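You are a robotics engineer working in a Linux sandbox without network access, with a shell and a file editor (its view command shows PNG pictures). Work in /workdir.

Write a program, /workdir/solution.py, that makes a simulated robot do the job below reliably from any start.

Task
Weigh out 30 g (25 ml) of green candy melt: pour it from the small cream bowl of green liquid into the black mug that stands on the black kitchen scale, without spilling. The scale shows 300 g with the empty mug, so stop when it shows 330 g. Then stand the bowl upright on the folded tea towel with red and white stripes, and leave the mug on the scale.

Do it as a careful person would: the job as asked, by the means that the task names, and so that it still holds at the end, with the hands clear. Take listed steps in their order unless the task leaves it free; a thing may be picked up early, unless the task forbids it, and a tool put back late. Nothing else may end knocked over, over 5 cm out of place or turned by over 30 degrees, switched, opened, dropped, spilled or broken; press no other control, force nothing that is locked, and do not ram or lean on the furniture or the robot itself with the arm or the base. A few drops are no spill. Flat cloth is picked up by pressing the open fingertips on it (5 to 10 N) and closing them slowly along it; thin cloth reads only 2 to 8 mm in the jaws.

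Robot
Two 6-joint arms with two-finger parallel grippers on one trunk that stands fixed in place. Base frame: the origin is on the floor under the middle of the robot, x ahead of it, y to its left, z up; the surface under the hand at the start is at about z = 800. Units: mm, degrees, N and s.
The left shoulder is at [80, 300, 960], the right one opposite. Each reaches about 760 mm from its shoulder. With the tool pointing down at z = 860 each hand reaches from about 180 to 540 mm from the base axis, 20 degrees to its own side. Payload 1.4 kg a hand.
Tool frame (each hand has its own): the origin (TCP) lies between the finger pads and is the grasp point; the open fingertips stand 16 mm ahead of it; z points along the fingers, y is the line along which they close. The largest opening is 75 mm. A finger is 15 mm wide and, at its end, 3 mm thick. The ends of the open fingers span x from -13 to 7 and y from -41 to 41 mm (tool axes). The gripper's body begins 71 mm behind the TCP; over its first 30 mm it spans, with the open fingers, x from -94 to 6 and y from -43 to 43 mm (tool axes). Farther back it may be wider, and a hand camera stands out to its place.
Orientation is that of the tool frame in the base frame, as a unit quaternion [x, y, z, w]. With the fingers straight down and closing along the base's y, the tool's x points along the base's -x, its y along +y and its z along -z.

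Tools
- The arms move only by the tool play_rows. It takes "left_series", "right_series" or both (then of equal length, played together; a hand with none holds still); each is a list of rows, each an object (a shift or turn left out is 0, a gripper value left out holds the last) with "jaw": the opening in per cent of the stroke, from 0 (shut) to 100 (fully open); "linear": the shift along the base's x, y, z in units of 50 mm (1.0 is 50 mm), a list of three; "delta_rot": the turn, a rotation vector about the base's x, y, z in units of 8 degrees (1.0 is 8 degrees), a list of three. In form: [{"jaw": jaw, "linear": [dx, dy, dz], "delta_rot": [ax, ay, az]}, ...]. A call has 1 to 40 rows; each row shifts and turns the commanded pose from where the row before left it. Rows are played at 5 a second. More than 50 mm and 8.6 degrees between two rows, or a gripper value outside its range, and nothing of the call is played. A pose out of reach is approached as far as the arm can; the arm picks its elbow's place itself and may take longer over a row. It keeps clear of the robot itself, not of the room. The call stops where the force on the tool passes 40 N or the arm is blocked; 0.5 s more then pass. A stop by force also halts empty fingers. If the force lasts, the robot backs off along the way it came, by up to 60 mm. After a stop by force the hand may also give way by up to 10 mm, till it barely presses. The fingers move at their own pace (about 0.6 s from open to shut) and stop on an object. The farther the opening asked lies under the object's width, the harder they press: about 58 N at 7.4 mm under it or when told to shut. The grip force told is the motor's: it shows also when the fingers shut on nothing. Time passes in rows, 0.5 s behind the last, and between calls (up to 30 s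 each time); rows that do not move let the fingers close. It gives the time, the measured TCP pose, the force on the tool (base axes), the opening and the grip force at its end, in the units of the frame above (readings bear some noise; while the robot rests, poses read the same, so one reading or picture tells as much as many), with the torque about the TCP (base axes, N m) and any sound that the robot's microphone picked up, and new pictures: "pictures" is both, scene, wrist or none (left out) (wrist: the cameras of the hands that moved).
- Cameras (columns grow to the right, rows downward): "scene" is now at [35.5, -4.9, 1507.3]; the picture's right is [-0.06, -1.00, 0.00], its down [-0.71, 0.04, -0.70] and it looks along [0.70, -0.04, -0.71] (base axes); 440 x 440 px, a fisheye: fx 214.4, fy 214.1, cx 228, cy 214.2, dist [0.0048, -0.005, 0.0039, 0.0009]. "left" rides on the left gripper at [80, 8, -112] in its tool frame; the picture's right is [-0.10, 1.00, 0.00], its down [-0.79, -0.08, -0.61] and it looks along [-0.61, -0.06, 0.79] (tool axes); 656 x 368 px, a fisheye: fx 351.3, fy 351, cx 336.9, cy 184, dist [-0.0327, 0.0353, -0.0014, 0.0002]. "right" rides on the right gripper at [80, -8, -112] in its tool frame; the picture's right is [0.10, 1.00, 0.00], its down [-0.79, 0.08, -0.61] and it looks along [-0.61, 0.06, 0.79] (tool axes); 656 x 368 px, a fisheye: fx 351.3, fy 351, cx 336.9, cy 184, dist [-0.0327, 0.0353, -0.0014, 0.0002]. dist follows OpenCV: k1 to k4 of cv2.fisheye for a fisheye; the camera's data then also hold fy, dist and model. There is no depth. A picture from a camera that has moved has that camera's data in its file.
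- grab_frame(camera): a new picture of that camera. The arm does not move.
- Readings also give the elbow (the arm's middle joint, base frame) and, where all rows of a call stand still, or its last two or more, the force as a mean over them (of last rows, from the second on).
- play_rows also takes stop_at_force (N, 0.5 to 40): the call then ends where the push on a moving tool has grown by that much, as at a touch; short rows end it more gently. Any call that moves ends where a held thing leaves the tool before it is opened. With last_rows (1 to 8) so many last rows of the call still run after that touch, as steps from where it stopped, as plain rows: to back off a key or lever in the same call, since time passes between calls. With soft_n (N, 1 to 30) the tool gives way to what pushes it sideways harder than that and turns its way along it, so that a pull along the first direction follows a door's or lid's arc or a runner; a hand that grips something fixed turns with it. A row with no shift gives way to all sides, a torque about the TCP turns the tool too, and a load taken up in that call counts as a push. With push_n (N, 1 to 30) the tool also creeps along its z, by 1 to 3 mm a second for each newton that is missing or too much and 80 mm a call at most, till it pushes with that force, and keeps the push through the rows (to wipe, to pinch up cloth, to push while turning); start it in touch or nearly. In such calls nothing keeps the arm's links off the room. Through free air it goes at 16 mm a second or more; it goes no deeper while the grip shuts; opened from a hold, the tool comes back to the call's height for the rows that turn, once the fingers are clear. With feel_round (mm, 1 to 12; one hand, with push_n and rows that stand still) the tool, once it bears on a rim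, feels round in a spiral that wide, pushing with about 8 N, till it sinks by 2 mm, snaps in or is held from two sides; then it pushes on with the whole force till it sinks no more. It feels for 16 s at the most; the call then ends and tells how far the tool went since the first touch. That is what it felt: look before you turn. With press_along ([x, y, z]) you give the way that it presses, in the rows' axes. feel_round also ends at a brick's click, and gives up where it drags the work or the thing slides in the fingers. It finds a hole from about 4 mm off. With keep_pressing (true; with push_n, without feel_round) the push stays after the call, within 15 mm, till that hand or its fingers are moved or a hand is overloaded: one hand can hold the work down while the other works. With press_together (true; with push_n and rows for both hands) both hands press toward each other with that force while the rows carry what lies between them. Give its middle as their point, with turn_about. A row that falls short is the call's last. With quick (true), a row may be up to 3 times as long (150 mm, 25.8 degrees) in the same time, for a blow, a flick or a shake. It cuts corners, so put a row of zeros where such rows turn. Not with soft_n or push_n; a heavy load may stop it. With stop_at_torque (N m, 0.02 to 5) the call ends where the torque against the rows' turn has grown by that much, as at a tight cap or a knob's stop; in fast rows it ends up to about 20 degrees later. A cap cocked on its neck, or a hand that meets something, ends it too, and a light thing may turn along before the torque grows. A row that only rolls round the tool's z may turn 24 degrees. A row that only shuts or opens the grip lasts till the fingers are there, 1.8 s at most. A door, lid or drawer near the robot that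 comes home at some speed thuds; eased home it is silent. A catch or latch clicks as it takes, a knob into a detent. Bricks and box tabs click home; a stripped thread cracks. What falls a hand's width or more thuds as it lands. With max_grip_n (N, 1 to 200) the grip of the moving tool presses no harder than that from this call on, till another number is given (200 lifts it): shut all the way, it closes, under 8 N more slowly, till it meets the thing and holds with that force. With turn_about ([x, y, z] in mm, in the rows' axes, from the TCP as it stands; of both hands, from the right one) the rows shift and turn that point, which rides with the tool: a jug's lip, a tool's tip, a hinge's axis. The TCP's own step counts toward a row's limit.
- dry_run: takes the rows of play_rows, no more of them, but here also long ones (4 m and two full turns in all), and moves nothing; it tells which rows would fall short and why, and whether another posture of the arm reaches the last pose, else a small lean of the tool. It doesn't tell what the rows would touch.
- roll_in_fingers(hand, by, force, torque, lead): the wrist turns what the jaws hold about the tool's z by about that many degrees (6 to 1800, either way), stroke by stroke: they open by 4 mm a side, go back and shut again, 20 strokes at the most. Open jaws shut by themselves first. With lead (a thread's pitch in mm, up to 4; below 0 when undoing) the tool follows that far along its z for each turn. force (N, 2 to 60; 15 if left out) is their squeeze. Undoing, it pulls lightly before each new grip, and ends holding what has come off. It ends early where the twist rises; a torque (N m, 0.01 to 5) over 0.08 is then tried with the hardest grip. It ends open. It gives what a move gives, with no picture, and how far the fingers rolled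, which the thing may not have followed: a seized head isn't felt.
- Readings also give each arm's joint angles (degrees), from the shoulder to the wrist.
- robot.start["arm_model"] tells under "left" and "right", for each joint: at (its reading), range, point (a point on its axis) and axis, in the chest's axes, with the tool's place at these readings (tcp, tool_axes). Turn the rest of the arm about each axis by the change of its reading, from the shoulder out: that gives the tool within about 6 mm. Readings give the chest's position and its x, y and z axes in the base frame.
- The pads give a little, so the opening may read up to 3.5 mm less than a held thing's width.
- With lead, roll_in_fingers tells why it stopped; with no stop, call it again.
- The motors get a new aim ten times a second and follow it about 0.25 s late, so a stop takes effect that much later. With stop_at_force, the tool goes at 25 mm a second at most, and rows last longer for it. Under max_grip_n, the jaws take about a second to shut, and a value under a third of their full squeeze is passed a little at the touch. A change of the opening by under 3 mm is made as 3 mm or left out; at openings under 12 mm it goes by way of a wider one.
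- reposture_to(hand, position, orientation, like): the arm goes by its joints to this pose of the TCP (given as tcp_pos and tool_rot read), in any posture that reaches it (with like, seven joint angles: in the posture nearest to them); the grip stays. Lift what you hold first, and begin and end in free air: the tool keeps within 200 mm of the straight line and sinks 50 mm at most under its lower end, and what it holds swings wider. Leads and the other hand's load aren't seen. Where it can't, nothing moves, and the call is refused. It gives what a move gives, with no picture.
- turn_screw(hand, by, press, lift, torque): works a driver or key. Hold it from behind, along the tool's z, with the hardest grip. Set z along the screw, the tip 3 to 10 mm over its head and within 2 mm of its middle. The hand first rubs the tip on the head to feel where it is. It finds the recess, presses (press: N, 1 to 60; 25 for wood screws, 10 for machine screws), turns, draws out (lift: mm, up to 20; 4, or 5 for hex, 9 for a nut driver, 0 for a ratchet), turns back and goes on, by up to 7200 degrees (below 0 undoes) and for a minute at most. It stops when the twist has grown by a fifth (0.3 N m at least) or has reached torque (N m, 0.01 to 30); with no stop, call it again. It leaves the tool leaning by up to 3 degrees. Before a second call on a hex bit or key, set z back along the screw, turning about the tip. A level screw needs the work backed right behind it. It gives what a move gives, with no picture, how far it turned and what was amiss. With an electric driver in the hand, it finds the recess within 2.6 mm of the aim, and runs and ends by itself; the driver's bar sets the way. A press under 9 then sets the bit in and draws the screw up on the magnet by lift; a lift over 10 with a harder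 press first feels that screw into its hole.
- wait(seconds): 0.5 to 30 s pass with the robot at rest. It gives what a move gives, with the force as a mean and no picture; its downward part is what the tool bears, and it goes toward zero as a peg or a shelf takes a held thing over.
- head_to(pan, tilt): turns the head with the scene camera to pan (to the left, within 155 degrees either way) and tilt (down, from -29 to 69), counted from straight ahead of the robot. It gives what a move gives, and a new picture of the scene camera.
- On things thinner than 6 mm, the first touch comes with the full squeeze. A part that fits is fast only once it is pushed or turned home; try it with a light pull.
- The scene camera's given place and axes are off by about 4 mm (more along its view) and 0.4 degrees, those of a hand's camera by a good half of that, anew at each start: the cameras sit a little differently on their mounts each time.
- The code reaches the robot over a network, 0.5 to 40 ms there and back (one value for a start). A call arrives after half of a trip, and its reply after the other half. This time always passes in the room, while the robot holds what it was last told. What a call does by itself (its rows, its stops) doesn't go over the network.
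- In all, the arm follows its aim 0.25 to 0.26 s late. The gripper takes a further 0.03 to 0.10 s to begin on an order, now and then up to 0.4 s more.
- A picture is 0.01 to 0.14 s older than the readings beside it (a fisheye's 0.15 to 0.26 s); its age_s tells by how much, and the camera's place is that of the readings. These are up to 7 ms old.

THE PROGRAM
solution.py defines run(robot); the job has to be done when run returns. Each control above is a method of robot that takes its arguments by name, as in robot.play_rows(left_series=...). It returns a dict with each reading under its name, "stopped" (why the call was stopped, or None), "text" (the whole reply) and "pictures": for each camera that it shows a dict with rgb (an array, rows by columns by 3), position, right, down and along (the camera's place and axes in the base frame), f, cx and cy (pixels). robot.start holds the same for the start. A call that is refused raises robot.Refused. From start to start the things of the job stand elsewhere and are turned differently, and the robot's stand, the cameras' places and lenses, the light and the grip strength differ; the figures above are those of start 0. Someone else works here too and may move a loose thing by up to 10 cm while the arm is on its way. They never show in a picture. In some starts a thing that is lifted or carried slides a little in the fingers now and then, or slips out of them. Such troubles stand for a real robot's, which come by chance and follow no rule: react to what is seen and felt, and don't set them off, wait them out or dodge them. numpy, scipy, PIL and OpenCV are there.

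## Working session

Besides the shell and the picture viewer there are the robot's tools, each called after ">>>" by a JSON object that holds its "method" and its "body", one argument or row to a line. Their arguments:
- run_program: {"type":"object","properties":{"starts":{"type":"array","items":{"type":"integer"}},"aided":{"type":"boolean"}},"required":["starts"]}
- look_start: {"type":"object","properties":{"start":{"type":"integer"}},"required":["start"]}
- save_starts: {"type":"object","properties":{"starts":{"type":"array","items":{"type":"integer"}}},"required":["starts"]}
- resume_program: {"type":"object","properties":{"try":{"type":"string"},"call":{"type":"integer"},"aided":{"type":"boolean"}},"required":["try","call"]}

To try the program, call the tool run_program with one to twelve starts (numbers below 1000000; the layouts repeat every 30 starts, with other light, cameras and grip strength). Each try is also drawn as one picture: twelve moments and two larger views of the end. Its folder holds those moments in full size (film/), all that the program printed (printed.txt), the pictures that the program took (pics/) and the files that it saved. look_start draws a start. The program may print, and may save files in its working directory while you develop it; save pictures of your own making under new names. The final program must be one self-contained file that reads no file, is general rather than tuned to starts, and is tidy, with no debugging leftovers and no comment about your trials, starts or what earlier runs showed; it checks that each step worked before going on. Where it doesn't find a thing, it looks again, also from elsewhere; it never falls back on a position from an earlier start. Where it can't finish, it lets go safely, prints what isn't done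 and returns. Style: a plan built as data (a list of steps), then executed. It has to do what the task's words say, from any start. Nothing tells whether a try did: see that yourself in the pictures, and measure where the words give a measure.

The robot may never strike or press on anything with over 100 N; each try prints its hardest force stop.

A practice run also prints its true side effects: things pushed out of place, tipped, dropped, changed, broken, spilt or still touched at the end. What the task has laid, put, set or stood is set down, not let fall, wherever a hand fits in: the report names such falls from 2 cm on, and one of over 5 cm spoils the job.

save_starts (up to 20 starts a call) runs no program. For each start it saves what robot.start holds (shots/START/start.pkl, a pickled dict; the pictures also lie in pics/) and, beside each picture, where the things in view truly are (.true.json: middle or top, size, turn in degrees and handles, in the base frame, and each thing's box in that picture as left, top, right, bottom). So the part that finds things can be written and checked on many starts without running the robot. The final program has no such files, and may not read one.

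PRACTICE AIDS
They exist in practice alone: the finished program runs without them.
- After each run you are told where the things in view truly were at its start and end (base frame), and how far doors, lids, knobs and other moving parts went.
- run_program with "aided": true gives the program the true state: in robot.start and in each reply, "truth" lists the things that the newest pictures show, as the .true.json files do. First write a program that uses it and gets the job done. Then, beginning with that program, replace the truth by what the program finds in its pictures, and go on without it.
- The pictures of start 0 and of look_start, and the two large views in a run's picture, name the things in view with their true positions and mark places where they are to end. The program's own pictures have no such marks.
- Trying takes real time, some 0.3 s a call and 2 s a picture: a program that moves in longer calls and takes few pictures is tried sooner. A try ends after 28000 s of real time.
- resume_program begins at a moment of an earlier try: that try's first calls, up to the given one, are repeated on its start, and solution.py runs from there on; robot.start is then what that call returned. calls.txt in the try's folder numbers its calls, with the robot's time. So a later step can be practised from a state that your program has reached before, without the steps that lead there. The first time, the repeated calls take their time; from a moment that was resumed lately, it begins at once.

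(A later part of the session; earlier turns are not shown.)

>>> {"method": "run_program", "body": {
  "starts": [4020,4023,4026,4029,4032,4035,4038,4041,4044,4047]
}}

```text
start 4020: the program ran to its end; ended at 225 s after 208 calls; force stops 0; side effects: none; picture: runs/033_start4020/film.png
truly, at the start (base frame, mm): small bowl middle [723.0, 9.0, 820.0], turned -175.0 degrees; mug middle [403.0, -168.0, 865.0], turned -90.0 degrees; folded tea towel middle [365.0, 89.0, 808.0], turned -110.0 degrees; right eye of the bomb middle [424.0, 393.0, 866.0], turned -136.0 degrees; left eye of the bomb middle [422.0, 411.0, 866.0], turned -99.0 degrees; chocolate bomb with eyes middle [426.0, 403.0, 833.0], turned -110.0 degrees; paper case of the bomb with eyes middle [425.0, 400.0, 814.0], turned -90.0 degrees; food brush middle [315.0, 400.0, 803.0], turned -90.0 degrees; kitchen scale tare button middle [299.0, -205.0, 819.0], slid to -0.0 (shut 0.0, open 2.0); kitchen scale middle [385.0, -150.0, 809.0], turned -90.0 degrees; round piping nozzle middle [522.0, -394.0, 814.0], turned -4.0 degrees; round-tip piping bag middle [519.0, -488.0, 820.0]; grass piping nozzle middle [601.0, -394.0, 814.0], turned -177.0 degrees; skeleton hand ornament middle [648.0, 218.0, 821.0], turned -90.0 degrees; grass-tip piping bag middle [602.0, -488.0, 821.0]; short flameless candle middle [698.0, -188.0, 875.0], turned -50.0 degrees
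truly, at the end (base frame, mm): small bowl middle [364.0, 94.0, 836.0], turned 131.0 degrees; mug middle [403.0, -168.0, 865.0], turned -90.0 degrees; folded tea towel middle [365.0, 89.0, 808.0], turned -110.0 degrees; food brush middle [315.0, 400.0, 803.0], turned -90.0 degrees; chocolate bomb with eyes middle [426.0, 403.0, 833.0], turned -110.0 degrees; paper case of the bomb with eyes middle [425.0, 400.0, 814.0], turned -90.0 degrees; kitchen scale tare button middle [299.0, -205.0, 819.0], slid to -0.0 (shut 0.0, open 2.0); round piping nozzle middle [522.0, -394.0, 814.0], turned -4.0 degrees; round-tip piping bag middle [519.0, -488.0, 820.0]; kitchen scale middle [385.0, -150.0, 809.0], turned -90.0 degrees; grass piping nozzle middle [601.0, -394.0, 814.0], turned -177.0 degrees; grass-tip piping bag middle [602.0, -488.0, 821.0]; candle remote middle [580.0, 570.0, 807.0], turned -90.0 degrees; skeleton hand ornament middle [648.0, 218.0, 821.0], turned -90.0 degrees
truly, parts that move: kitchen scale tare button slides from 0 (shut) to 2 (open) mm: -0 at the start, -0 to -0 on the way, -0 at the end; remote off button slides from 0 (shut) to 2 (open) mm: -0 at the start, -0 to -0 on the way, -0 at the end
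Done: the scale shows 330 g and the bowl stands on the towel.

start 4023: the program ran to its end; ended at 266 s after 253 calls; force stops 0; side effects: none; picture: runs/033_start4023/film.png
truly, at the start (base frame, mm): small bowl middle [691.0, -7.0, 820.0], turned 65.0 degrees; mug middle [403.0, -218.0, 865.0], turned -90.0 degrees; folded tea towel middle [360.0, 101.0, 808.0], turned 162.0 degrees; kitchen scale tare button middle [299.0, -255.0, 819.0], slid to -0.0 (shut 0.0, open 2.0); chocolate bomb with eyes middle [426.0, 353.0, 833.0], turned -110.0 degrees; paper case of the bomb with eyes middle [425.0, 350.0, 814.0], turned -90.0 degrees; food brush middle [315.0, 350.0, 803.0], turned -90.0 degrees; kitchen scale middle [385.0, -200.0, 809.0], turned -90.0 degrees; remote off button middle [566.0, 520.0, 815.0], slid to -0.0 (shut 0.0, open 2.0); skeleton hand ornament middle [648.0, 168.0, 821.0], turned -90.0 degrees; candle remote middle [580.0, 520.0, 807.0], turned -90.0 degrees; remote on button middle [601.0, 520.0, 815.0], slid to -0.0 (shut 0.0, open 2.0); round-tip piping bag middle [519.0, -538.0, 820.0]; grass piping nozzle middle [601.0, -444.0, 814.0], turned -177.0 degrees; grass-tip piping bag middle [602.0, -538.0, 821.0]; soiled paper case middle [660.0, 575.0, 814.0], turned -50.0 degrees
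truly, at the end (base frame, mm): small bowl middle [355.0, 108.0, 836.0], turned 34.0 degrees; mug middle [403.0, -218.0, 865.0], turned -90.0 degrees; folded tea towel middle [360.0, 101.0, 808.0], turned 162.0 degrees; food brush middle [315.0, 350.0, 803.0], turned -90.0 degrees; chocolate bomb with eyes middle [426.0, 353.0, 833.0], turned -110.0 degrees; paper case of the bomb with eyes middle [425.0, 350.0, 814.0], turned -90.0 degrees; kitchen scale tare button middle [299.0, -255.0, 819.0], slid to -0.0 (shut 0.0, open 2.0); kitchen scale middle [385.0, -200.0, 809.0], turned -90.0 degrees; round piping nozzle middle [522.0, -444.0, 814.0], turned -4.0 degrees; round-tip piping bag middle [519.0, -538.0, 820.0]; grass piping nozzle middle [601.0, -444.0, 814.0], turned -177.0 degrees; candle remote middle [580.0, 520.0, 807.0], turned -90.0 degrees; grass-tip piping bag middle [602.0, -538.0, 821.0]; soiled paper case middle [660.0, 575.0, 814.0], turned -50.0 degrees; short flameless candle middle [698.0, -238.0, 875.0], turned -50.0 degrees
truly, parts that move: kitchen scale tare button slides from 0 (shut) to 2 (open) mm: -0 at the start, -0 to -0 on the way, -0 at the end; remote off button slides from 0 (shut) to 2 (open) mm: -0 at the start, -0 to -0 on the way, -0 at the end; remote on button slides from 0 (shut) to 2 (open) mm: -0 at the start, -0 to -0 on the way, -0 at the end
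Done: the scale shows 330 g and the bowl stands on the towel.

start 4026: the program ran to its end; ended at 243 s after 235 calls; force stops 0; side effects: none; picture: runs/033_start4026/film.png
truly, at the start (base frame, mm): small bowl middle [708.0, -76.0, 820.0], turned 106.0 degrees; mug middle [403.0, -268.0, 865.0], turned -90.0 degrees; folded tea towel middle [328.0, -41.0, 808.0], turned -5.0 degrees; left eye of the bomb middle [422.0, 311.0, 866.0], turned -99.0 degrees; right eye of the bomb middle [424.0, 293.0, 866.0], turned -136.0 degrees; chocolate bomb with eyes middle [426.0, 303.0, 833.0], turned -110.0 degrees; kitchen scale tare button middle [299.0, -305.0, 819.0], slid to -0.0 (shut 0.0, open 2.0); paper case of the bomb with eyes middle [425.0, 300.0, 814.0], turned -90.0 degrees; food brush middle [315.0, 300.0, 803.0], turned -90.0 degrees; kitchen scale middle [385.0, -250.0, 809.0], turned -90.0 degrees; remote off button middle [566.0, 470.0, 815.0], slid to -0.0 (shut 0.0, open 2.0); candle remote middle [580.0, 470.0, 807.0], turned -90.0 degrees; remote on button middle [601.0, 470.0, 815.0], slid to -0.0 (shut 0.0, open 2.0); skeleton hand ornament middle [648.0, 118.0, 821.0], turned -90.0 degrees; soiled paper case middle [660.0, 525.0, 814.0], turned -50.0 degrees; sponge middle [545.0, 620.0, 816.0]
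truly, at the end (base frame, mm): small bowl middle [323.0, -38.0, 836.0], turned 143.0 degrees; mug middle [403.0, -268.0, 865.0], turned -90.0 degrees; folded tea towel middle [328.0, -41.0, 808.0], turned -5.0 degrees; kitchen scale tare button middle [299.0, -305.0, 819.0], slid to -0.0 (shut 0.0, open 2.0); food brush middle [315.0, 300.0, 803.0], turned -90.0 degrees; chocolate bomb with eyes middle [426.0, 303.0, 833.0], turned -110.0 degrees; paper case of the bomb with eyes middle [425.0, 300.0, 814.0], turned -90.0 degrees; kitchen scale middle [385.0, -250.0, 809.0], turned -90.0 degrees; round piping nozzle middle [522.0, -494.0, 814.0], turned -4.0 degrees; round-tip piping bag middle [519.0, -588.0, 820.0]; candle remote middle [580.0, 470.0, 807.0], turned -90.0 degrees; grass piping nozzle middle [601.0, -494.0, 814.0], turned -177.0 degrees; grass-tip piping bag middle [602.0, -588.0, 821.0]; soiled paper case middle [660.0, 525.0, 814.0], turned -50.0 degrees; short flameless candle middle [698.0, -288.0, 875.0], turned -50.0 degrees
truly, parts that move: kitchen scale tare button slides from 0 (shut) to 2 (open) mm: -0 at the start, -0 to -0 on the way, -0 at the end; remote off button slides from 0 (shut) to 2 (open) mm: -0 at the start, -0 to -0 on the way, -0 at the end; remote on button slides from 0 (shut) to 2 (open) mm: -0 at the start, -0 to -0 on the way, -0 at the end
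Done: the scale shows 330 g and the bowl stands on the towel.

start 4029: the program ran to its end; ended at 218 s after 200 calls; force stops 0; side effects: none; picture: runs/033_start4029/film.png
truly, at the start (base frame, mm): small bowl middle [653.0, -96.0, 820.0], turned -88.0 degrees; mug middle [353.0, -268.0, 865.0], turned -90.0 degrees; folded tea towel middle [319.0, -26.0, 808.0], turned -122.0 degrees; right eye of the bomb middle [374.0, 293.0, 866.0], turned -136.0 degrees; left eye of the bomb middle [372.0, 311.0, 866.0], turned -99.0 degrees; chocolate bomb with eyes middle [376.0, 303.0, 833.0], turned -110.0 degrees; paper case of the bomb with eyes middle [375.0, 300.0, 814.0], turned -90.0 degrees; short flameless candle middle [648.0, -288.0, 875.0], turned -50.0 degrees; food brush middle [265.0, 300.0, 803.0], turned -90.0 degrees; kitchen scale middle [335.0, -250.0, 809.0], turned -90.0 degrees; round piping nozzle middle [472.0, -494.0, 814.0], turned -4.0 degrees; grass piping nozzle middle [551.0, -494.0, 814.0], turned -177.0 degrees; remote off button middle [516.0, 470.0, 815.0], slid to -0.0 (shut 0.0, open 2.0); candle remote middle [530.0, 470.0, 807.0], turned -90.0 degrees; candy eye middle [631.0, -498.0, 806.0], turned 40.0 degrees; candy eye middle [651.0, -490.0, 806.0], turned -170.0 degrees
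truly, at the end (base frame, mm): small bowl middle [311.0, -27.0, 836.0], turned -53.0 degrees; mug middle [353.0, -268.0, 865.0], turned -90.0 degrees; folded tea towel middle [319.0, -26.0, 808.0], turned -122.0 degrees; kitchen scale tare button middle [249.0, -305.0, 819.0], slid to -0.0 (shut 0.0, open 2.0); chocolate bomb with eyes middle [376.0, 303.0, 833.0], turned -110.0 degrees; paper case of the bomb with eyes middle [375.0, 300.0, 814.0], turned -90.0 degrees; food brush middle [265.0, 300.0, 803.0], turned -90.0 degrees; kitchen scale middle [335.0, -250.0, 809.0], turned -90.0 degrees; round piping nozzle middle [472.0, -494.0, 814.0], turned -4.0 degrees; candle remote middle [530.0, 470.0, 807.0], turned -90.0 degrees; round-tip piping bag middle [469.0, -588.0, 820.0]; grass piping nozzle middle [551.0, -494.0, 814.0], turned -177.0 degrees; sponge middle [495.0, 620.0, 816.0]; grass-tip piping bag middle [552.0, -588.0, 821.0]; soiled paper case middle [610.0, 525.0, 814.0], turned -50.0 degrees; short flameless candle middle [648.0, -288.0, 875.0], turned -50.0 degrees
truly, parts that move: remote off button slides from 0 (shut) to 2 (open) mm: -0 at the start, -0 to -0 on the way, -0 at the end; kitchen scale tare button slides from 0 (shut) to 2 (open) mm: -0 at the start, -0 to -0 on the way, -0 at the end; remote on button slides from 0 (shut) to 2 (open) mm: -0 at the start, -0 to -0 on the way, -0 at the end; dial turns from 0 (shut) to 355 (open) degrees: 0 at the start, 0 to 0 on the way, 0 at the end
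Done: the scale shows 330 g and the bowl stands on the towel.

start 4032: the program ran to its end; ended at 205 s after 196 calls; force stops 0; side effects: none; picture: runs/033_start4032/film.png
truly, at the start (base frame, mm): small bowl middle [755.0, 48.0, 820.0], turned 176.0 degrees; mug middle [453.0, -118.0, 865.0], turned -90.0 degrees; folded tea towel middle [393.0, 124.0, 808.0], turned 14.0 degrees; kitchen scale tare button middle [349.0, -155.0, 819.0], slid to -0.0 (shut 0.0, open 2.0); right eye of the bomb middle [474.0, 443.0, 866.0], turned -136.0 degrees; food brush middle [365.0, 450.0, 803.0], turned -90.0 degrees; left eye of the bomb middle [472.0, 461.0, 866.0], turned -99.0 degrees; chocolate bomb with eyes middle [476.0, 453.0, 833.0], turned -110.0 degrees; paper case of the bomb with eyes middle [475.0, 450.0, 814.0], turned -90.0 degrees; round piping nozzle middle [572.0, -344.0, 814.0], turned -4.0 degrees; kitchen scale middle [435.0, -100.0, 809.0], turned -90.0 degrees; round-tip piping bag middle [569.0, -438.0, 820.0]; grass piping nozzle middle [651.0, -344.0, 814.0], turned -177.0 degrees; grass-tip piping bag middle [652.0, -438.0, 821.0]; skeleton hand ornament middle [698.0, 268.0, 821.0], turned -90.0 degrees; eye dish middle [755.0, -360.0, 807.0], turned -90.0 degrees
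truly, at the end (base frame, mm): small bowl middle [394.0, 128.0, 836.0], turned 127.0 degrees; mug middle [453.0, -118.0, 865.0], turned -90.0 degrees; folded tea towel middle [393.0, 124.0, 808.0], turned 14.0 degrees; food brush middle [365.0, 450.0, 803.0], turned -90.0 degrees; chocolate bomb with eyes middle [476.0, 453.0, 833.0], turned -110.0 degrees; paper case of the bomb with eyes middle [475.0, 450.0, 814.0], turned -90.0 degrees; kitchen scale tare button middle [349.0, -155.0, 819.0], slid to -0.0 (shut 0.0, open 2.0); round-tip piping bag middle [569.0, -438.0, 820.0]; round piping nozzle middle [572.0, -344.0, 814.0], turned -4.0 degrees; kitchen scale middle [435.0, -100.0, 809.0], turned -90.0 degrees; grass-tip piping bag middle [652.0, -438.0, 821.0]; grass piping nozzle middle [651.0, -344.0, 814.0], turned -177.0 degrees; candle remote middle [630.0, 620.0, 807.0], turned -90.0 degrees
truly, parts that move: kitchen scale tare button slides from 0 (shut) to 2 (open) mm: -0 at the start, -0 to -0 on the way, -0 at the end; remote off button slides from 0 (shut) to 2 (open) mm: -0 at the start, -0 to -0 on the way, -0 at the end
Done: the scale shows 330 g and the bowl stands on the towel.

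start 4035: the program ran to its end; ended at 231 s after 211 calls; force stops 0; side effects: none; picture: runs/033_start4035/film.png
truly, at the start (base frame, mm): small bowl middle [587.0, -118.0, 820.0], turned -172.0 degrees; mug middle [353.0, -218.0, 865.0], turned -90.0 degrees; folded tea towel middle [311.0, 70.0, 808.0], turned 163.0 degrees; right eye of the bomb middle [374.0, 343.0, 866.0], turned -136.0 degrees; left eye of the bomb middle [372.0, 361.0, 866.0], turned -99.0 degrees; chocolate bomb with eyes middle [376.0, 353.0, 833.0], turned -110.0 degrees; paper case of the bomb with eyes middle [375.0, 350.0, 814.0], turned -90.0 degrees; kitchen scale middle [335.0, -200.0, 809.0], turned -90.0 degrees; food brush middle [265.0, 350.0, 803.0], turned -90.0 degrees; kitchen scale tare button middle [249.0, -255.0, 819.0], slid to -0.0 (shut 0.0, open 2.0); round piping nozzle middle [472.0, -444.0, 814.0], turned -4.0 degrees; grass piping nozzle middle [551.0, -444.0, 814.0], turned -177.0 degrees; skeleton hand ornament middle [598.0, 168.0, 821.0], turned -90.0 degrees; remote off button middle [516.0, 520.0, 815.0], slid to -0.0 (shut 0.0, open 2.0); round-tip piping bag middle [469.0, -538.0, 820.0]; short flameless candle middle [648.0, -238.0, 875.0], turned -50.0 degrees
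truly, at the end (base frame, mm): small bowl middle [310.0, 77.0, 836.0], turned 157.0 degrees; mug middle [353.0, -218.0, 865.0], turned -90.0 degrees; folded tea towel middle [311.0, 70.0, 808.0], turned 163.0 degrees; chocolate bomb with eyes middle [376.0, 353.0, 833.0], turned -110.0 degrees; food brush middle [265.0, 350.0, 803.0], turned -90.0 degrees; paper case of the bomb with eyes middle [375.0, 350.0, 814.0], turned -90.0 degrees; kitchen scale tare button middle [249.0, -255.0, 819.0], slid to -0.0 (shut 0.0, open 2.0); round piping nozzle middle [472.0, -444.0, 814.0], turned -4.0 degrees; kitchen scale middle [335.0, -200.0, 809.0], turned -90.0 degrees; round-tip piping bag middle [469.0, -538.0, 820.0]; grass piping nozzle middle [551.0, -444.0, 814.0], turned -177.0 degrees; candle remote middle [530.0, 520.0, 807.0], turned -90.0 degrees; grass-tip piping bag middle [552.0, -538.0, 821.0]; short flameless candle middle [648.0, -238.0, 875.0], turned -50.0 degrees; soiled paper case middle [610.0, 575.0, 814.0], turned -50.0 degrees; eye dish middle [655.0, -460.0, 807.0], turned -90.0 degrees
truly, parts that move: kitchen scale tare button slides from 0 (shut) to 2 (open) mm: -0 at the start, -0 to -0 on the way, -0 at the end; remote off button slides from 0 (shut) to 2 (open) mm: -0 at the start, -0 to -0 on the way, -0 at the end; remote on button slides from 0 (shut) to 2 (open) mm: -0 at the start, -0 to -0 on the way, -0 at the end
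Done: the scale shows 330 g and the bowl stands on the towel.

start 4038: the program ran to its end; ended at 200 s after 187 calls; force stops 0; side effects: none; picture: runs/033_start4038/film.png
truly, at the start (base frame, mm): small bowl middle [681.0, -119.0, 820.0], turned 178.0 degrees; mug middle [453.0, -218.0, 865.0], turned -90.0 degrees; folded tea towel middle [423.0, 101.0, 808.0], turned -93.0 degrees; right eye of the bomb middle [474.0, 343.0, 866.0], turned -136.0 degrees; kitchen scale tare button middle [349.0, -255.0, 819.0], slid to -0.0 (shut 0.0, open 2.0); food brush middle [365.0, 350.0, 803.0], turned -90.0 degrees; chocolate bomb with eyes middle [476.0, 353.0, 833.0], turned -110.0 degrees; paper case of the bomb with eyes middle [475.0, 350.0, 814.0], turned -90.0 degrees; kitchen scale middle [435.0, -200.0, 809.0], turned -90.0 degrees; round piping nozzle middle [572.0, -444.0, 814.0], turned -4.0 degrees; round-tip piping bag middle [569.0, -538.0, 820.0]; grass piping nozzle middle [651.0, -444.0, 814.0], turned -177.0 degrees; remote off button middle [616.0, 520.0, 815.0], slid to -0.0 (shut 0.0, open 2.0); candle remote middle [630.0, 520.0, 807.0], turned -90.0 degrees; skeleton hand ornament middle [698.0, 168.0, 821.0], turned -90.0 degrees; remote on button middle [651.0, 520.0, 815.0], slid to -0.0 (shut 0.0, open 2.0)
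truly, at the end (base frame, mm): small bowl middle [410.0, 105.0, 836.0], turned -137.0 degrees; mug middle [453.0, -218.0, 865.0], turned -90.0 degrees; folded tea towel middle [423.0, 101.0, 808.0], turned -93.0 degrees; food brush middle [365.0, 350.0, 803.0], turned -90.0 degrees; kitchen scale tare button middle [349.0, -255.0, 819.0], slid to -0.0 (shut 0.0, open 2.0); chocolate bomb with eyes middle [476.0, 353.0, 833.0], turned -110.0 degrees; paper case of the bomb with eyes middle [475.0, 350.0, 814.0], turned -90.0 degrees; kitchen scale middle [435.0, -200.0, 809.0], turned -90.0 degrees; round piping nozzle middle [572.0, -444.0, 814.0], turned -4.0 degrees; round-tip piping bag middle [569.0, -538.0, 820.0]; grass piping nozzle middle [651.0, -444.0, 814.0], turned -177.0 degrees; candle remote middle [630.0, 520.0, 807.0], turned -90.0 degrees; grass-tip piping bag middle [652.0, -538.0, 821.0]; sponge middle [595.0, 670.0, 816.0]
truly, parts that move: kitchen scale tare button slides from 0 (shut) to 2 (open) mm: -0 at the start, -0 to -0 on the way, -0 at the end; remote off button slides from 0 (shut) to 2 (open) mm: -0 at the start, -0 to -0 on the way, -0 at the end; remote on button slides from 0 (shut) to 2 (open) mm: -0 at the start, -0 to -0 on the way, -0 at the end
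Done: the scale shows 330 g and the bowl stands on the towel.

start 4041: the program ran to its end; ended at 304 s after 249 calls; force stops 0; side effects: none; picture: runs/033_start4041/film.png
truly, at the start (base frame, mm): small bowl middle [652.0, -64.0, 820.0], turned 2.0 degrees; mug middle [403.0, -168.0, 865.0], turned -90.0 degrees; folded tea towel middle [354.0, 189.0, 808.0], turned -116.0 degrees; right eye of the bomb middle [424.0, 393.0, 866.0], turned -136.0 degrees; left eye of the bomb middle [422.0, 411.0, 866.0], turned -99.0 degrees; chocolate bomb with eyes middle [426.0, 403.0, 833.0], turned -110.0 degrees; paper case of the bomb with eyes middle [425.0, 400.0, 814.0], turned -90.0 degrees; food brush middle [315.0, 400.0, 803.0], turned -90.0 degrees; kitchen scale tare button middle [299.0, -205.0, 819.0], slid to -0.0 (shut 0.0, open 2.0); kitchen scale middle [385.0, -150.0, 809.0], turned -90.0 degrees; round piping nozzle middle [522.0, -394.0, 814.0], turned -4.0 degrees; round-tip piping bag middle [519.0, -488.0, 820.0]; grass piping nozzle middle [601.0, -394.0, 814.0], turned -177.0 degrees; skeleton hand ornament middle [648.0, 218.0, 821.0], turned -90.0 degrees; grass-tip piping bag middle [602.0, -488.0, 821.0]; short flameless candle middle [698.0, -188.0, 875.0], turned -50.0 degrees
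truly, at the end (base frame, mm): small bowl middle [355.0, 182.0, 836.0], turned 41.0 degrees; mug middle [403.0, -168.0, 865.0], turned -90.0 degrees; folded tea towel middle [354.0, 189.0, 808.0], turned -116.0 degrees; food brush middle [315.0, 400.0, 803.0], turned -90.0 degrees; chocolate bomb with eyes middle [426.0, 403.0, 833.0], turned -110.0 degrees; paper case of the bomb with eyes middle [425.0, 400.0, 814.0], turned -90.0 degrees; kitchen scale tare button middle [299.0, -205.0, 819.0], slid to -0.0 (shut 0.0, open 2.0); round piping nozzle middle [522.0, -394.0, 814.0], turned -4.0 degrees; round-tip piping bag middle [519.0, -488.0, 820.0]; kitchen scale middle [385.0, -150.0, 809.0], turned -90.0 degrees; grass piping nozzle middle [601.0, -394.0, 814.0], turned -177.0 degrees; grass-tip piping bag middle [602.0, -488.0, 821.0]; candle remote middle [580.0, 570.0, 807.0], turned -90.0 degrees; skeleton hand ornament middle [648.0, 218.0, 821.0], turned -90.0 degrees; eye dish middle [705.0, -410.0, 807.0], turned -90.0 degrees
truly, parts that move: kitchen scale tare button slides from 0 (shut) to 2 (open) mm: -0 at the start, -0 to -0 on the way, -0 at the end; remote off button slides from 0 (shut) to 2 (open) mm: -0 at the start, -0 to -0 on the way, -0 at the end
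Could not bring the bowl over the mug: the hold was no longer good, so the bowl was put down.
Done: the scale shows 330 g and the bowl stands on the towel.

start 4044: the program ran to its end; ended at 255 s after 229 calls; force stops 0; side effects: none; picture: runs/033_start4044/film.png
truly, at the start (base frame, mm): small bowl middle [707.0, 62.0, 820.0], turned 14.0 degrees; mug middle [403.0, -118.0, 865.0], turned -90.0 degrees; folded tea towel middle [334.0, 147.0, 808.0], turned -97.0 degrees; right eye of the bomb middle [424.0, 443.0, 866.0], turned -136.0 degrees; round piping nozzle middle [522.0, -344.0, 814.0], turned -4.0 degrees; chocolate bomb with eyes middle [426.0, 453.0, 833.0], turned -110.0 degrees; left eye of the bomb middle [422.0, 461.0, 866.0], turned -99.0 degrees; paper case of the bomb with eyes middle [425.0, 450.0, 814.0], turned -90.0 degrees; kitchen scale tare button middle [299.0, -155.0, 819.0], slid to -0.0 (shut 0.0, open 2.0); food brush middle [315.0, 450.0, 803.0], turned -90.0 degrees; round-tip piping bag middle [519.0, -438.0, 820.0]; kitchen scale middle [385.0, -100.0, 809.0], turned -90.0 degrees; grass piping nozzle middle [601.0, -344.0, 814.0], turned -177.0 degrees; grass-tip piping bag middle [602.0, -438.0, 821.0]; skeleton hand ornament middle [648.0, 268.0, 821.0], turned -90.0 degrees; eye dish middle [705.0, -360.0, 807.0], turned -90.0 degrees
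truly, at the end (base frame, mm): small bowl middle [321.0, 137.0, 836.0], turned -44.0 degrees; mug middle [403.0, -118.0, 865.0], turned -90.0 degrees; folded tea towel middle [334.0, 147.0, 808.0], turned -97.0 degrees; food brush middle [315.0, 450.0, 803.0], turned -90.0 degrees; chocolate bomb with eyes middle [426.0, 453.0, 833.0], turned -110.0 degrees; paper case of the bomb with eyes middle [425.0, 450.0, 814.0], turned -90.0 degrees; round-tip piping bag middle [519.0, -438.0, 820.0]; round piping nozzle middle [522.0, -344.0, 814.0], turned -4.0 degrees; kitchen scale tare button middle [299.0, -155.0, 819.0], slid to -0.0 (shut 0.0, open 2.0); grass-tip piping bag middle [602.0, -438.0, 821.0]; grass piping nozzle middle [601.0, -344.0, 814.0], turned -177.0 degrees; kitchen scale middle [385.0, -100.0, 809.0], turned -90.0 degrees; skeleton hand ornament middle [648.0, 268.0, 821.0], turned -90.0 degrees; teaspoon middle [580.0, -620.0, 807.0], turned 0.0 degrees
truly, parts that move: kitchen scale tare button slides from 0 (shut) to 2 (open) mm: -0 at the start, -0 to -0 on the way, -0 at the end; remote off button slides from 0 (shut) to 2 (open) mm: -0 at the start, -0 to -0 on the way, -0 at the end
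Done: the scale shows 331 g and the bowl stands on the towel.

start 4047: the program ran to its end; ended at 214 s after 211 calls; force stops 0; side effects: none; picture: runs/033_start4047/film.png
truly, at the start (base frame, mm): small bowl middle [673.0, 61.0, 820.0], turned 73.0 degrees; mug middle [403.0, -168.0, 865.0], turned -90.0 degrees; folded tea towel middle [370.0, 121.0, 808.0], turned -43.0 degrees; right eye of the bomb middle [424.0, 393.0, 866.0], turned -136.0 degrees; left eye of the bomb middle [422.0, 411.0, 866.0], turned -99.0 degrees; chocolate bomb with eyes middle [426.0, 403.0, 833.0], turned -110.0 degrees; paper case of the bomb with eyes middle [425.0, 400.0, 814.0], turned -90.0 degrees; food brush middle [315.0, 400.0, 803.0], turned -90.0 degrees; kitchen scale tare button middle [299.0, -205.0, 819.0], slid to -0.0 (shut 0.0, open 2.0); kitchen scale middle [385.0, -150.0, 809.0], turned -90.0 degrees; round piping nozzle middle [522.0, -394.0, 814.0], turned -4.0 degrees; round-tip piping bag middle [519.0, -488.0, 820.0]; grass piping nozzle middle [601.0, -394.0, 814.0], turned -177.0 degrees; skeleton hand ornament middle [648.0, 218.0, 821.0], turned -90.0 degrees; grass-tip piping bag middle [602.0, -488.0, 821.0]; short flameless candle middle [698.0, -188.0, 875.0], turned -50.0 degrees
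truly, at the end (base frame, mm): small bowl middle [361.0, 122.0, 836.0], turned 61.0 degrees; mug middle [403.0, -168.0, 865.0], turned -90.0 degrees; folded tea towel middle [370.0, 121.0, 808.0], turned -43.0 degrees; food brush middle [315.0, 400.0, 803.0], turned -90.0 degrees; chocolate bomb with eyes middle [426.0, 403.0, 833.0], turned -110.0 degrees; paper case of the bomb with eyes middle [425.0, 400.0, 814.0], turned -90.0 degrees; kitchen scale tare button middle [299.0, -205.0, 819.0], slid to -0.0 (shut 0.0, open 2.0); round piping nozzle middle [522.0, -394.0, 814.0], turned -4.0 degrees; round-tip piping bag middle [519.0, -488.0, 820.0]; kitchen scale middle [385.0, -150.0, 809.0], turned -90.0 degrees; grass piping nozzle middle [601.0, -394.0, 814.0], turned -177.0 degrees; grass-tip piping bag middle [602.0, -488.0, 821.0]; candle remote middle [580.0, 570.0, 807.0], turned -90.0 degrees; skeleton hand ornament middle [648.0, 218.0, 821.0], turned -90.0 degrees
truly, parts that move: kitchen scale tare button slides from 0 (shut) to 2 (open) mm: -0 at the start, -0 to -0 on the way, -0 at the end; remote off button slides from 0 (shut) to 2 (open) mm: -0 at the start, -0 to -0 on the way, -0 at the end
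Done: the scale shows 331 g and the bowl stands on the towel.
```

```bash
cd /workdir; cp solution.py dev/solution_033.py; python3 dev/v14.py runs/033_*; cat dev/v14.py; ls runs/033_start4041 runs/033_start4041/film
```

```text
exec(open('/workdir/dev/u2.py').read())
ims=[]
key=lambda f:int(f.split('/')[-1].split('_')[0])
for d in sys.argv[1:]:
    f=sorted(glob.glob(f'{d}/pics/*_scene.png'),key=key)[-1]; cam=Camera(loadpic(f))
    b,m,t=world(int(d.split('start')[1])); x,y=np.mgrid[0:230,0:440]; mid=(m+t)/2
    P=np.dstack([mid[0]+115-x,mid[1]+255-y*1.15,np.full(x.shape,808)])
    im=cv2.remap(cam.rgb,*np.moveaxis(cam.project(P).astype(np.float32),-1,0),cv2.INTER_CUBIC)
    cv2.putText(im,d[5:],(3,14),0,0.5,(255,255,255),1)
    W=sorted(glob.glob(f'{d}/pics/*_left.png')+glob.glob(f'{d}/pics/*_right.png'),key=key)
    hands=[w.split('_')[-1] for w in W]; w=[w for w,h in zip(W,hands) if h!=hands[-1]][-1]; c=Camera(loadpic(w))
    x,y=np.mgrid[0:230,0:160]; P=np.dstack([m[0]-104+85-x*0.75,m[1]+60-y*0.75,np.full(x.shape,818)])
    ims.append(np.hstack([im,cv2.remap(c.rgb,*np.moveaxis(c.project(P).astype(np.float32),-1,0),cv2.INTER_CUBIC)]))
sheet(ims,3,1,gamma=0.8)
runs/033_start4041:
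calls.txt
film
film.png
pics
printed.txt
solution.py

runs/033_start4041/film:
00_0s.png
01_11s.png
02_42s.png
03_61s.png
04_85s.png
05_105s.png
06_139s.png
07_165s.png
08_194s.png
09_233s.png
10_277s.png
11_304s.png
```

View /workdir/v/m.png

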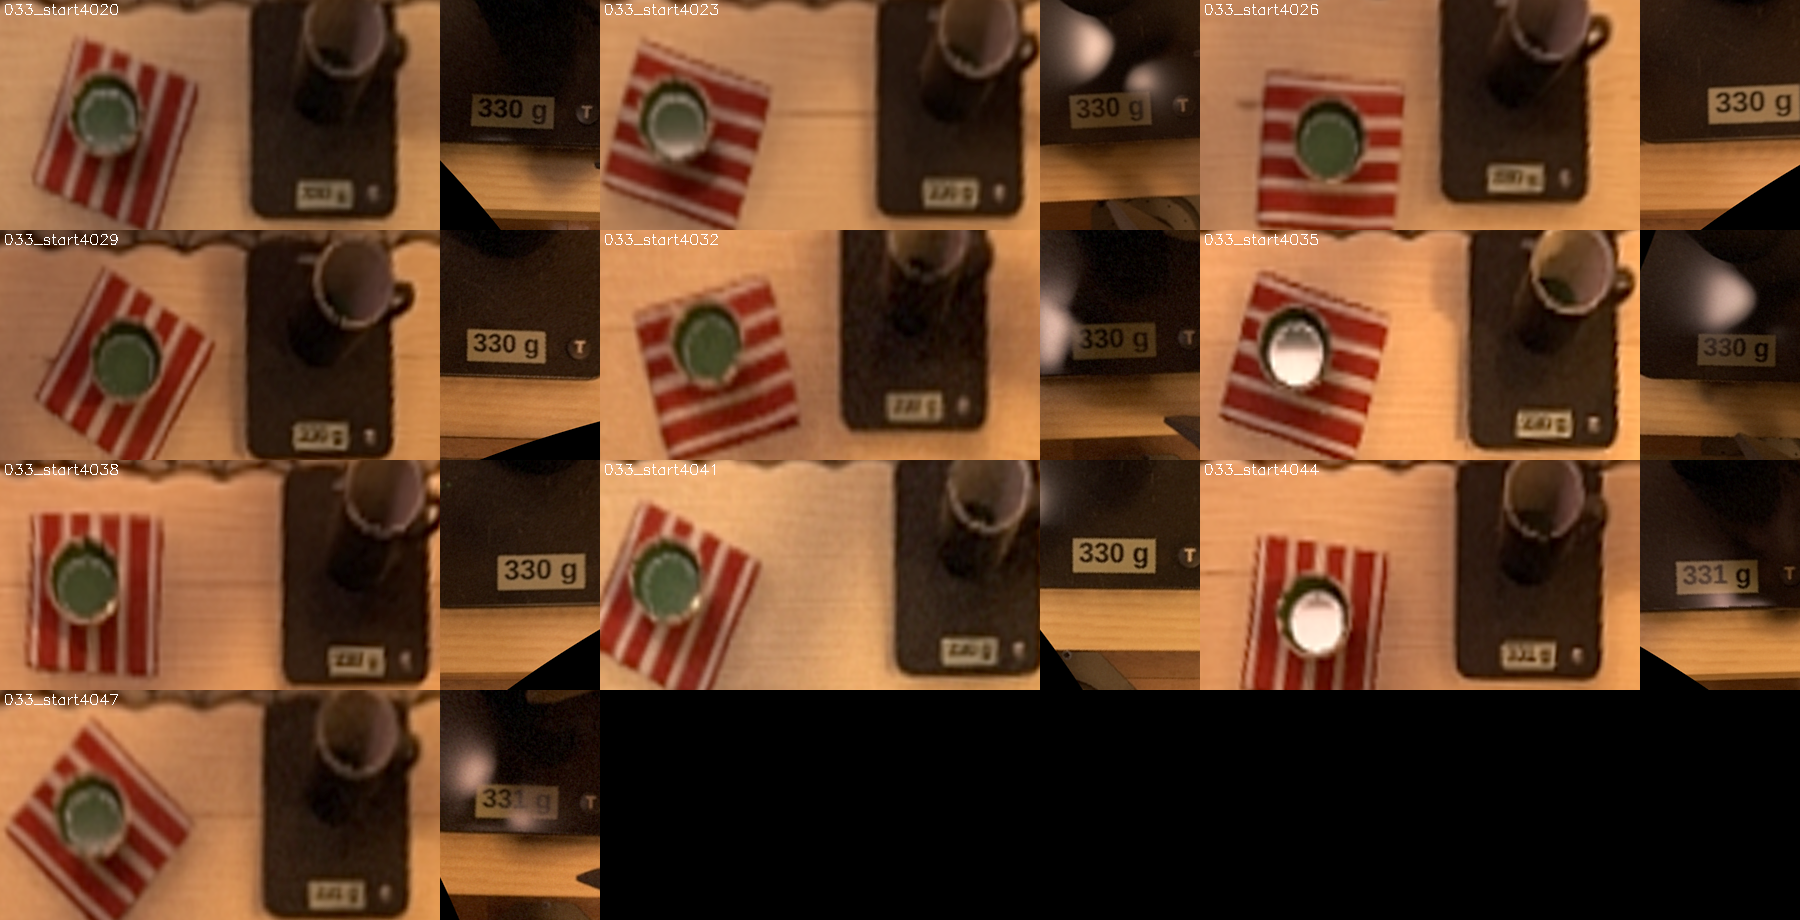

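View /workdir/runs/033_start4041/film.png

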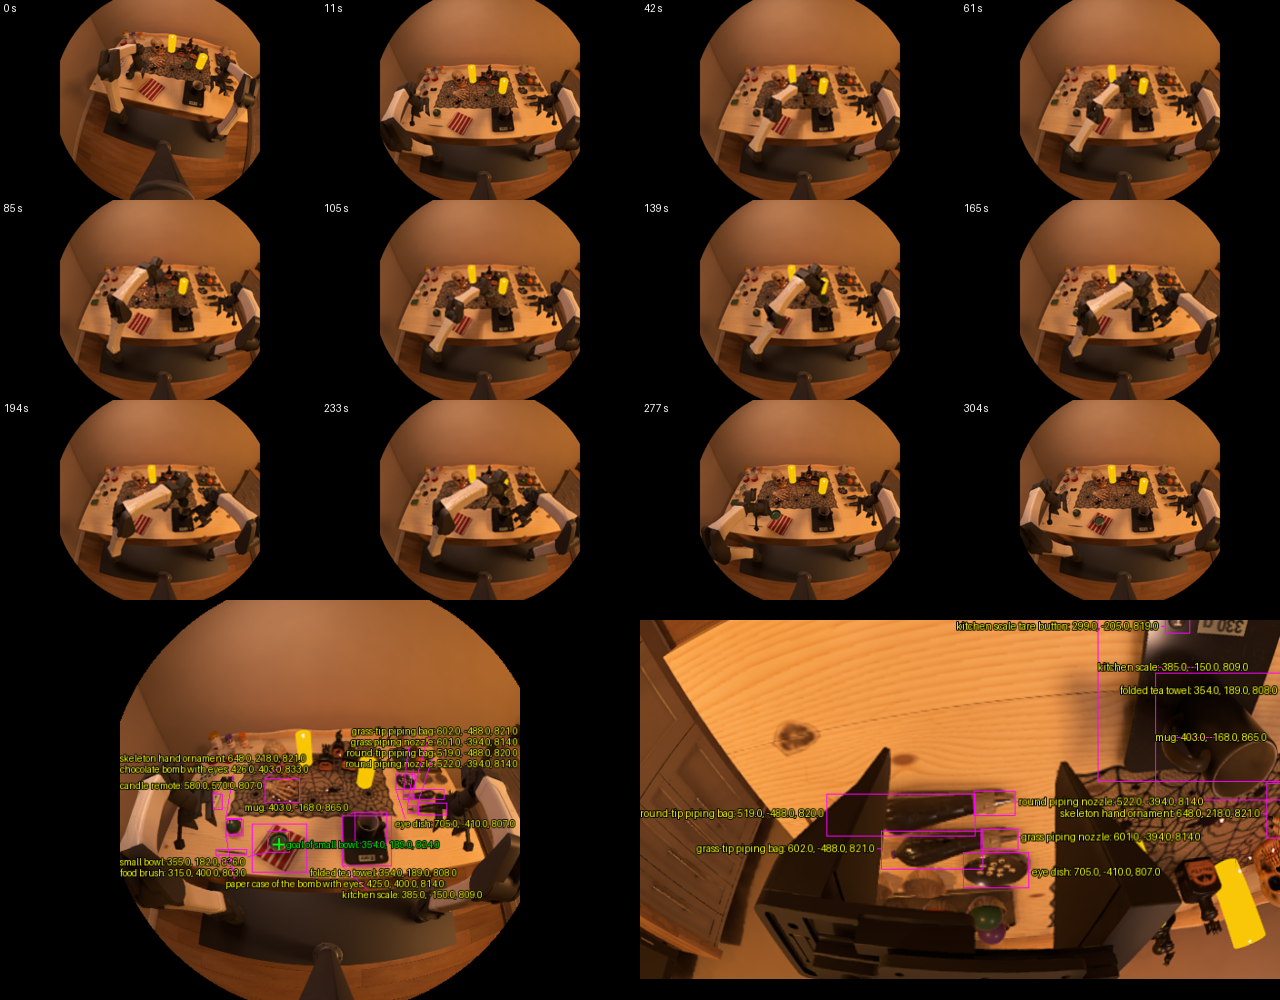

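```bash
cd /workdir; sed -n 1,70p runs/033_start4041/calls.txt | cut -c1-150; ls runs/033_start4041/pics | grep png | head -30; cat dev/u2.py
```

```text
1 2.8 s play_rows
2 5.3 s play_rows
3 7.8 s play_rows
4 10.3 s play_rows
5 11.5 s head_to
6 21.5 s play_rows
7 23.4 s play_rows
8 24.4 s wait
9 24.4 s grab_frame
10 29.1 s play_rows
11 30.1 s wait
12 30.1 s grab_frame
13 32.9 s play_rows
14 34.0 s wait
15 34.0 s grab_frame
16 36.4 s play_rows
17 37.4 s wait
18 37.4 s grab_frame
19 41.0 s play_rows
20 42.0 s wait
21 42.0 s grab_frame
22 47.0 s play_rows
23 48.0 s wait
24 48.0 s grab_frame
25 54.6 s play_rows
26 55.5 s play_rows
27 56.5 s play_rows
28 57.4 s play_rows
29 58.3 s play_rows
30 59.2 s play_rows
31 61.4 s play_rows
32 63.5 s play_rows
33 66.0 s play_rows
34 72.3 s play_rows
35 74.0 s play_rows
36 75.0 s head_to
37 85.2 s play_rows
38 87.2 s play_rows
39 88.2 s wait
40 88.2 s grab_frame
41 93.2 s play_rows
42 94.2 s wait
43 94.3 s grab_frame
44 96.9 s play_rows
45 97.9 s wait
46 97.9 s grab_frame
47 99.9 s play_rows
48 100.9 s wait
49 100.9 s grab_frame
50 103.0 s play_rows
51 104.0 s wait
52 104.0 s grab_frame
53 105.4 s play_rows
54 106.4 s wait
55 106.4 s grab_frame
56 109.3 s play_rows
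57 110.3 s wait
58 110.3 s grab_frame
59 113.8 s play_rows
60 114.8 s wait
61 114.8 s grab_frame
62 120.2 s play_rows
63 124.9 s play_rows
64 125.9 s wait
65 125.9 s grab_frame
66 129.3 s play_rows
67 131.2 s play_rows
68 132.2 s wait
69 132.2 s grab_frame
70 138.9 s play_rows
000_left.png
000_right.png
000_scene.png
007_scene.png
012_left.png
016_left.png
019_left.png
023_left.png
027_left.png
031_left.png
046_scene.png
051_left.png
055_left.png
058_left.png
062_left.png
065_left.png
069_left.png
072_left.png
076_left.png
081_left.png
086_left.png
092_right.png
094_right.png
097_right.png
099_right.png
101_right.png
103_right.png
106_right.png
108_right.png
110_right.png
import pickle, json, glob, sys, os
for f in sorted(glob.glob('/workdir/src/[a-z]_*.py')): exec(compile(open(f).read(),f,'exec'))
np.set_printoptions(precision=1, suppress=True, linewidth=170)
def shot(s): return pickle.load(open(f'/workdir/shots/{s%30}/start.pkl','rb'))
def truth(s):
    t={}
    for c in ['scene','left','right']:
        for x in json.load(open(f'/workdir/shots/{s%30}/pics/000_{c}.true.json'))['things']: t[x['name']]=x
    return t
def loadpic(f):
    d=json.load(open(f.replace('.png','.json'))); d['rgb']=cv2.imread(f)[...,::-1].copy(); return d
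def rep(run,n): return pickle.load(open(f'/workdir/runs/{run}/rep{n:03d}.pkl','rb'))
def sheet(ims,cols,sc=1.0,out='/workdir/v/m.png',gamma=1.0):
    h=max(i.shape[0] for i in ims); w=max(i.shape[1] for i in ims)
    ims=[cv2.copyMakeBorder(np.ascontiguousarray(i),0,h-i.shape[0],0,w-i.shape[1],cv2.BORDER_CONSTANT) for i in ims]
    while len(ims)%cols: ims.append(ims[0]*0)
    m=np.vstack([np.hstack(ims[i:i+cols]) for i in range(0,len(ims),cols)])
    m=(255*(m/255.)**gamma).astype(np.uint8)
    cv2.imwrite(out,cv2.resize(m,None,fx=sc,fy=sc,interpolation=cv2.INTER_AREA if sc<1 else cv2.INTER_CUBIC)[...,::-1])
def draw_fit(cam,T,outline,half=(110,80),z=2,text=''):
    c=cam.project(T[:3,3]-10*T[:3,2])
    M=np.array([[z,0,z*(half[0]-c[0])],[0,z,z*(half[1]-c[1])]])
    im=cv2.warpAffine(cam.rgb,M,(2*half[0]*z,2*half[1]*z),flags=cv2.INTER_CUBIC)
    for _,uv,n,k in drawn(cam,T,outline):
        for p,g in zip(uv,sample(cam.free,uv)>0.9):
            x=M@[p[0],p[1],1]; cv2.circle(im,(int(round(x[0])),int(round(x[1]))),1,(0,255,255) if g else (255,0,255),-1)
    cv2.putText(im,text,(3,14),0,0.5,(255,255,255),1)
    return im
if os.path.exists('/workdir/v/m.png'): os.remove('/workdir/v/m.png')
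class Fake:
    def __init__(s,st): s.start=st
def world(s):
    T=truth(s); bowl=np.array(T['small bowl']['centre']); bowl[2]=839; mug=np.array(T['mug']['centre'])+[0,19,0]; mug[2]=913
    towel=np.array(T['folded tea towel']['centre']); towel[2]=817
    return bowl,mug,towel
def rpose(r,h): return pose(r[h+'_tcp_pos'],Rot.from_quat(r[h+'_tool_rot']).as_matrix())
_m={}
def oldcam(run,n):
    r=rep(run,n); h=[k for k in r['pictures']][0]; s=int(run.split('start')[1]); st=shot(s)
    if (run,h) not in _m:
        lens=Camera(loadpic(f'/workdir/runs/{run}/pics/000_{h}.png')); mount=np.linalg.inv(rpose(st,h))@pose(lens.p,lens.R)
        mount[:3,3]+=camera_shift(lens.placed(mount),st[h+'_width']); _m[run,h]=lens,mount
    lens,mount=_m[run,h]; P=rpose(r,h); cam=lens.placed(P@mount); cam.rgb=r['pictures'][h]['rgb']
    for f in fingers(r[h+'_width']): cam.hide_behind(apply(P,f))
    return cam,P,r
def loadfit(run,name):
    d=pickle.load(open(f'/workdir/runs/{run}/fit{name}.pkl','rb')); c=Camera.__new__(Camera); c.__dict__.update(d['cam']); d['cam']=c; return d
def jcam(run,n,width):
    f=glob.glob(f'/workdir/runs/{run}/pics/{int(n):03d}_*.png')[0]; h=f.split('_')[-1][:-4]; st=shot(int(run.split('start')[1]))
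    if (run,h,1) not in _m:
        lens=Camera(loadpic(f'/workdir/runs/{run}/pics/000_{h}.png')); nom=np.linalg.inv(rpose(st,h))@pose(lens.p,lens.R); mount=nom.copy()
        mount[:3,3]+=camera_shift(lens.placed(mount),st[h+'_width']); _m[run,h,1]=lens,mount,nom
    lens,mount,nom=_m[run,h,1]; c=Camera(loadpic(f)); P=pose(c.p,c.R)@np.linalg.inv(nom); cam=lens.placed(P@mount); cam.rgb=c.rgb
    for g in fingers(width): cam.hide_behind(apply(P,g))
    return cam,P
```

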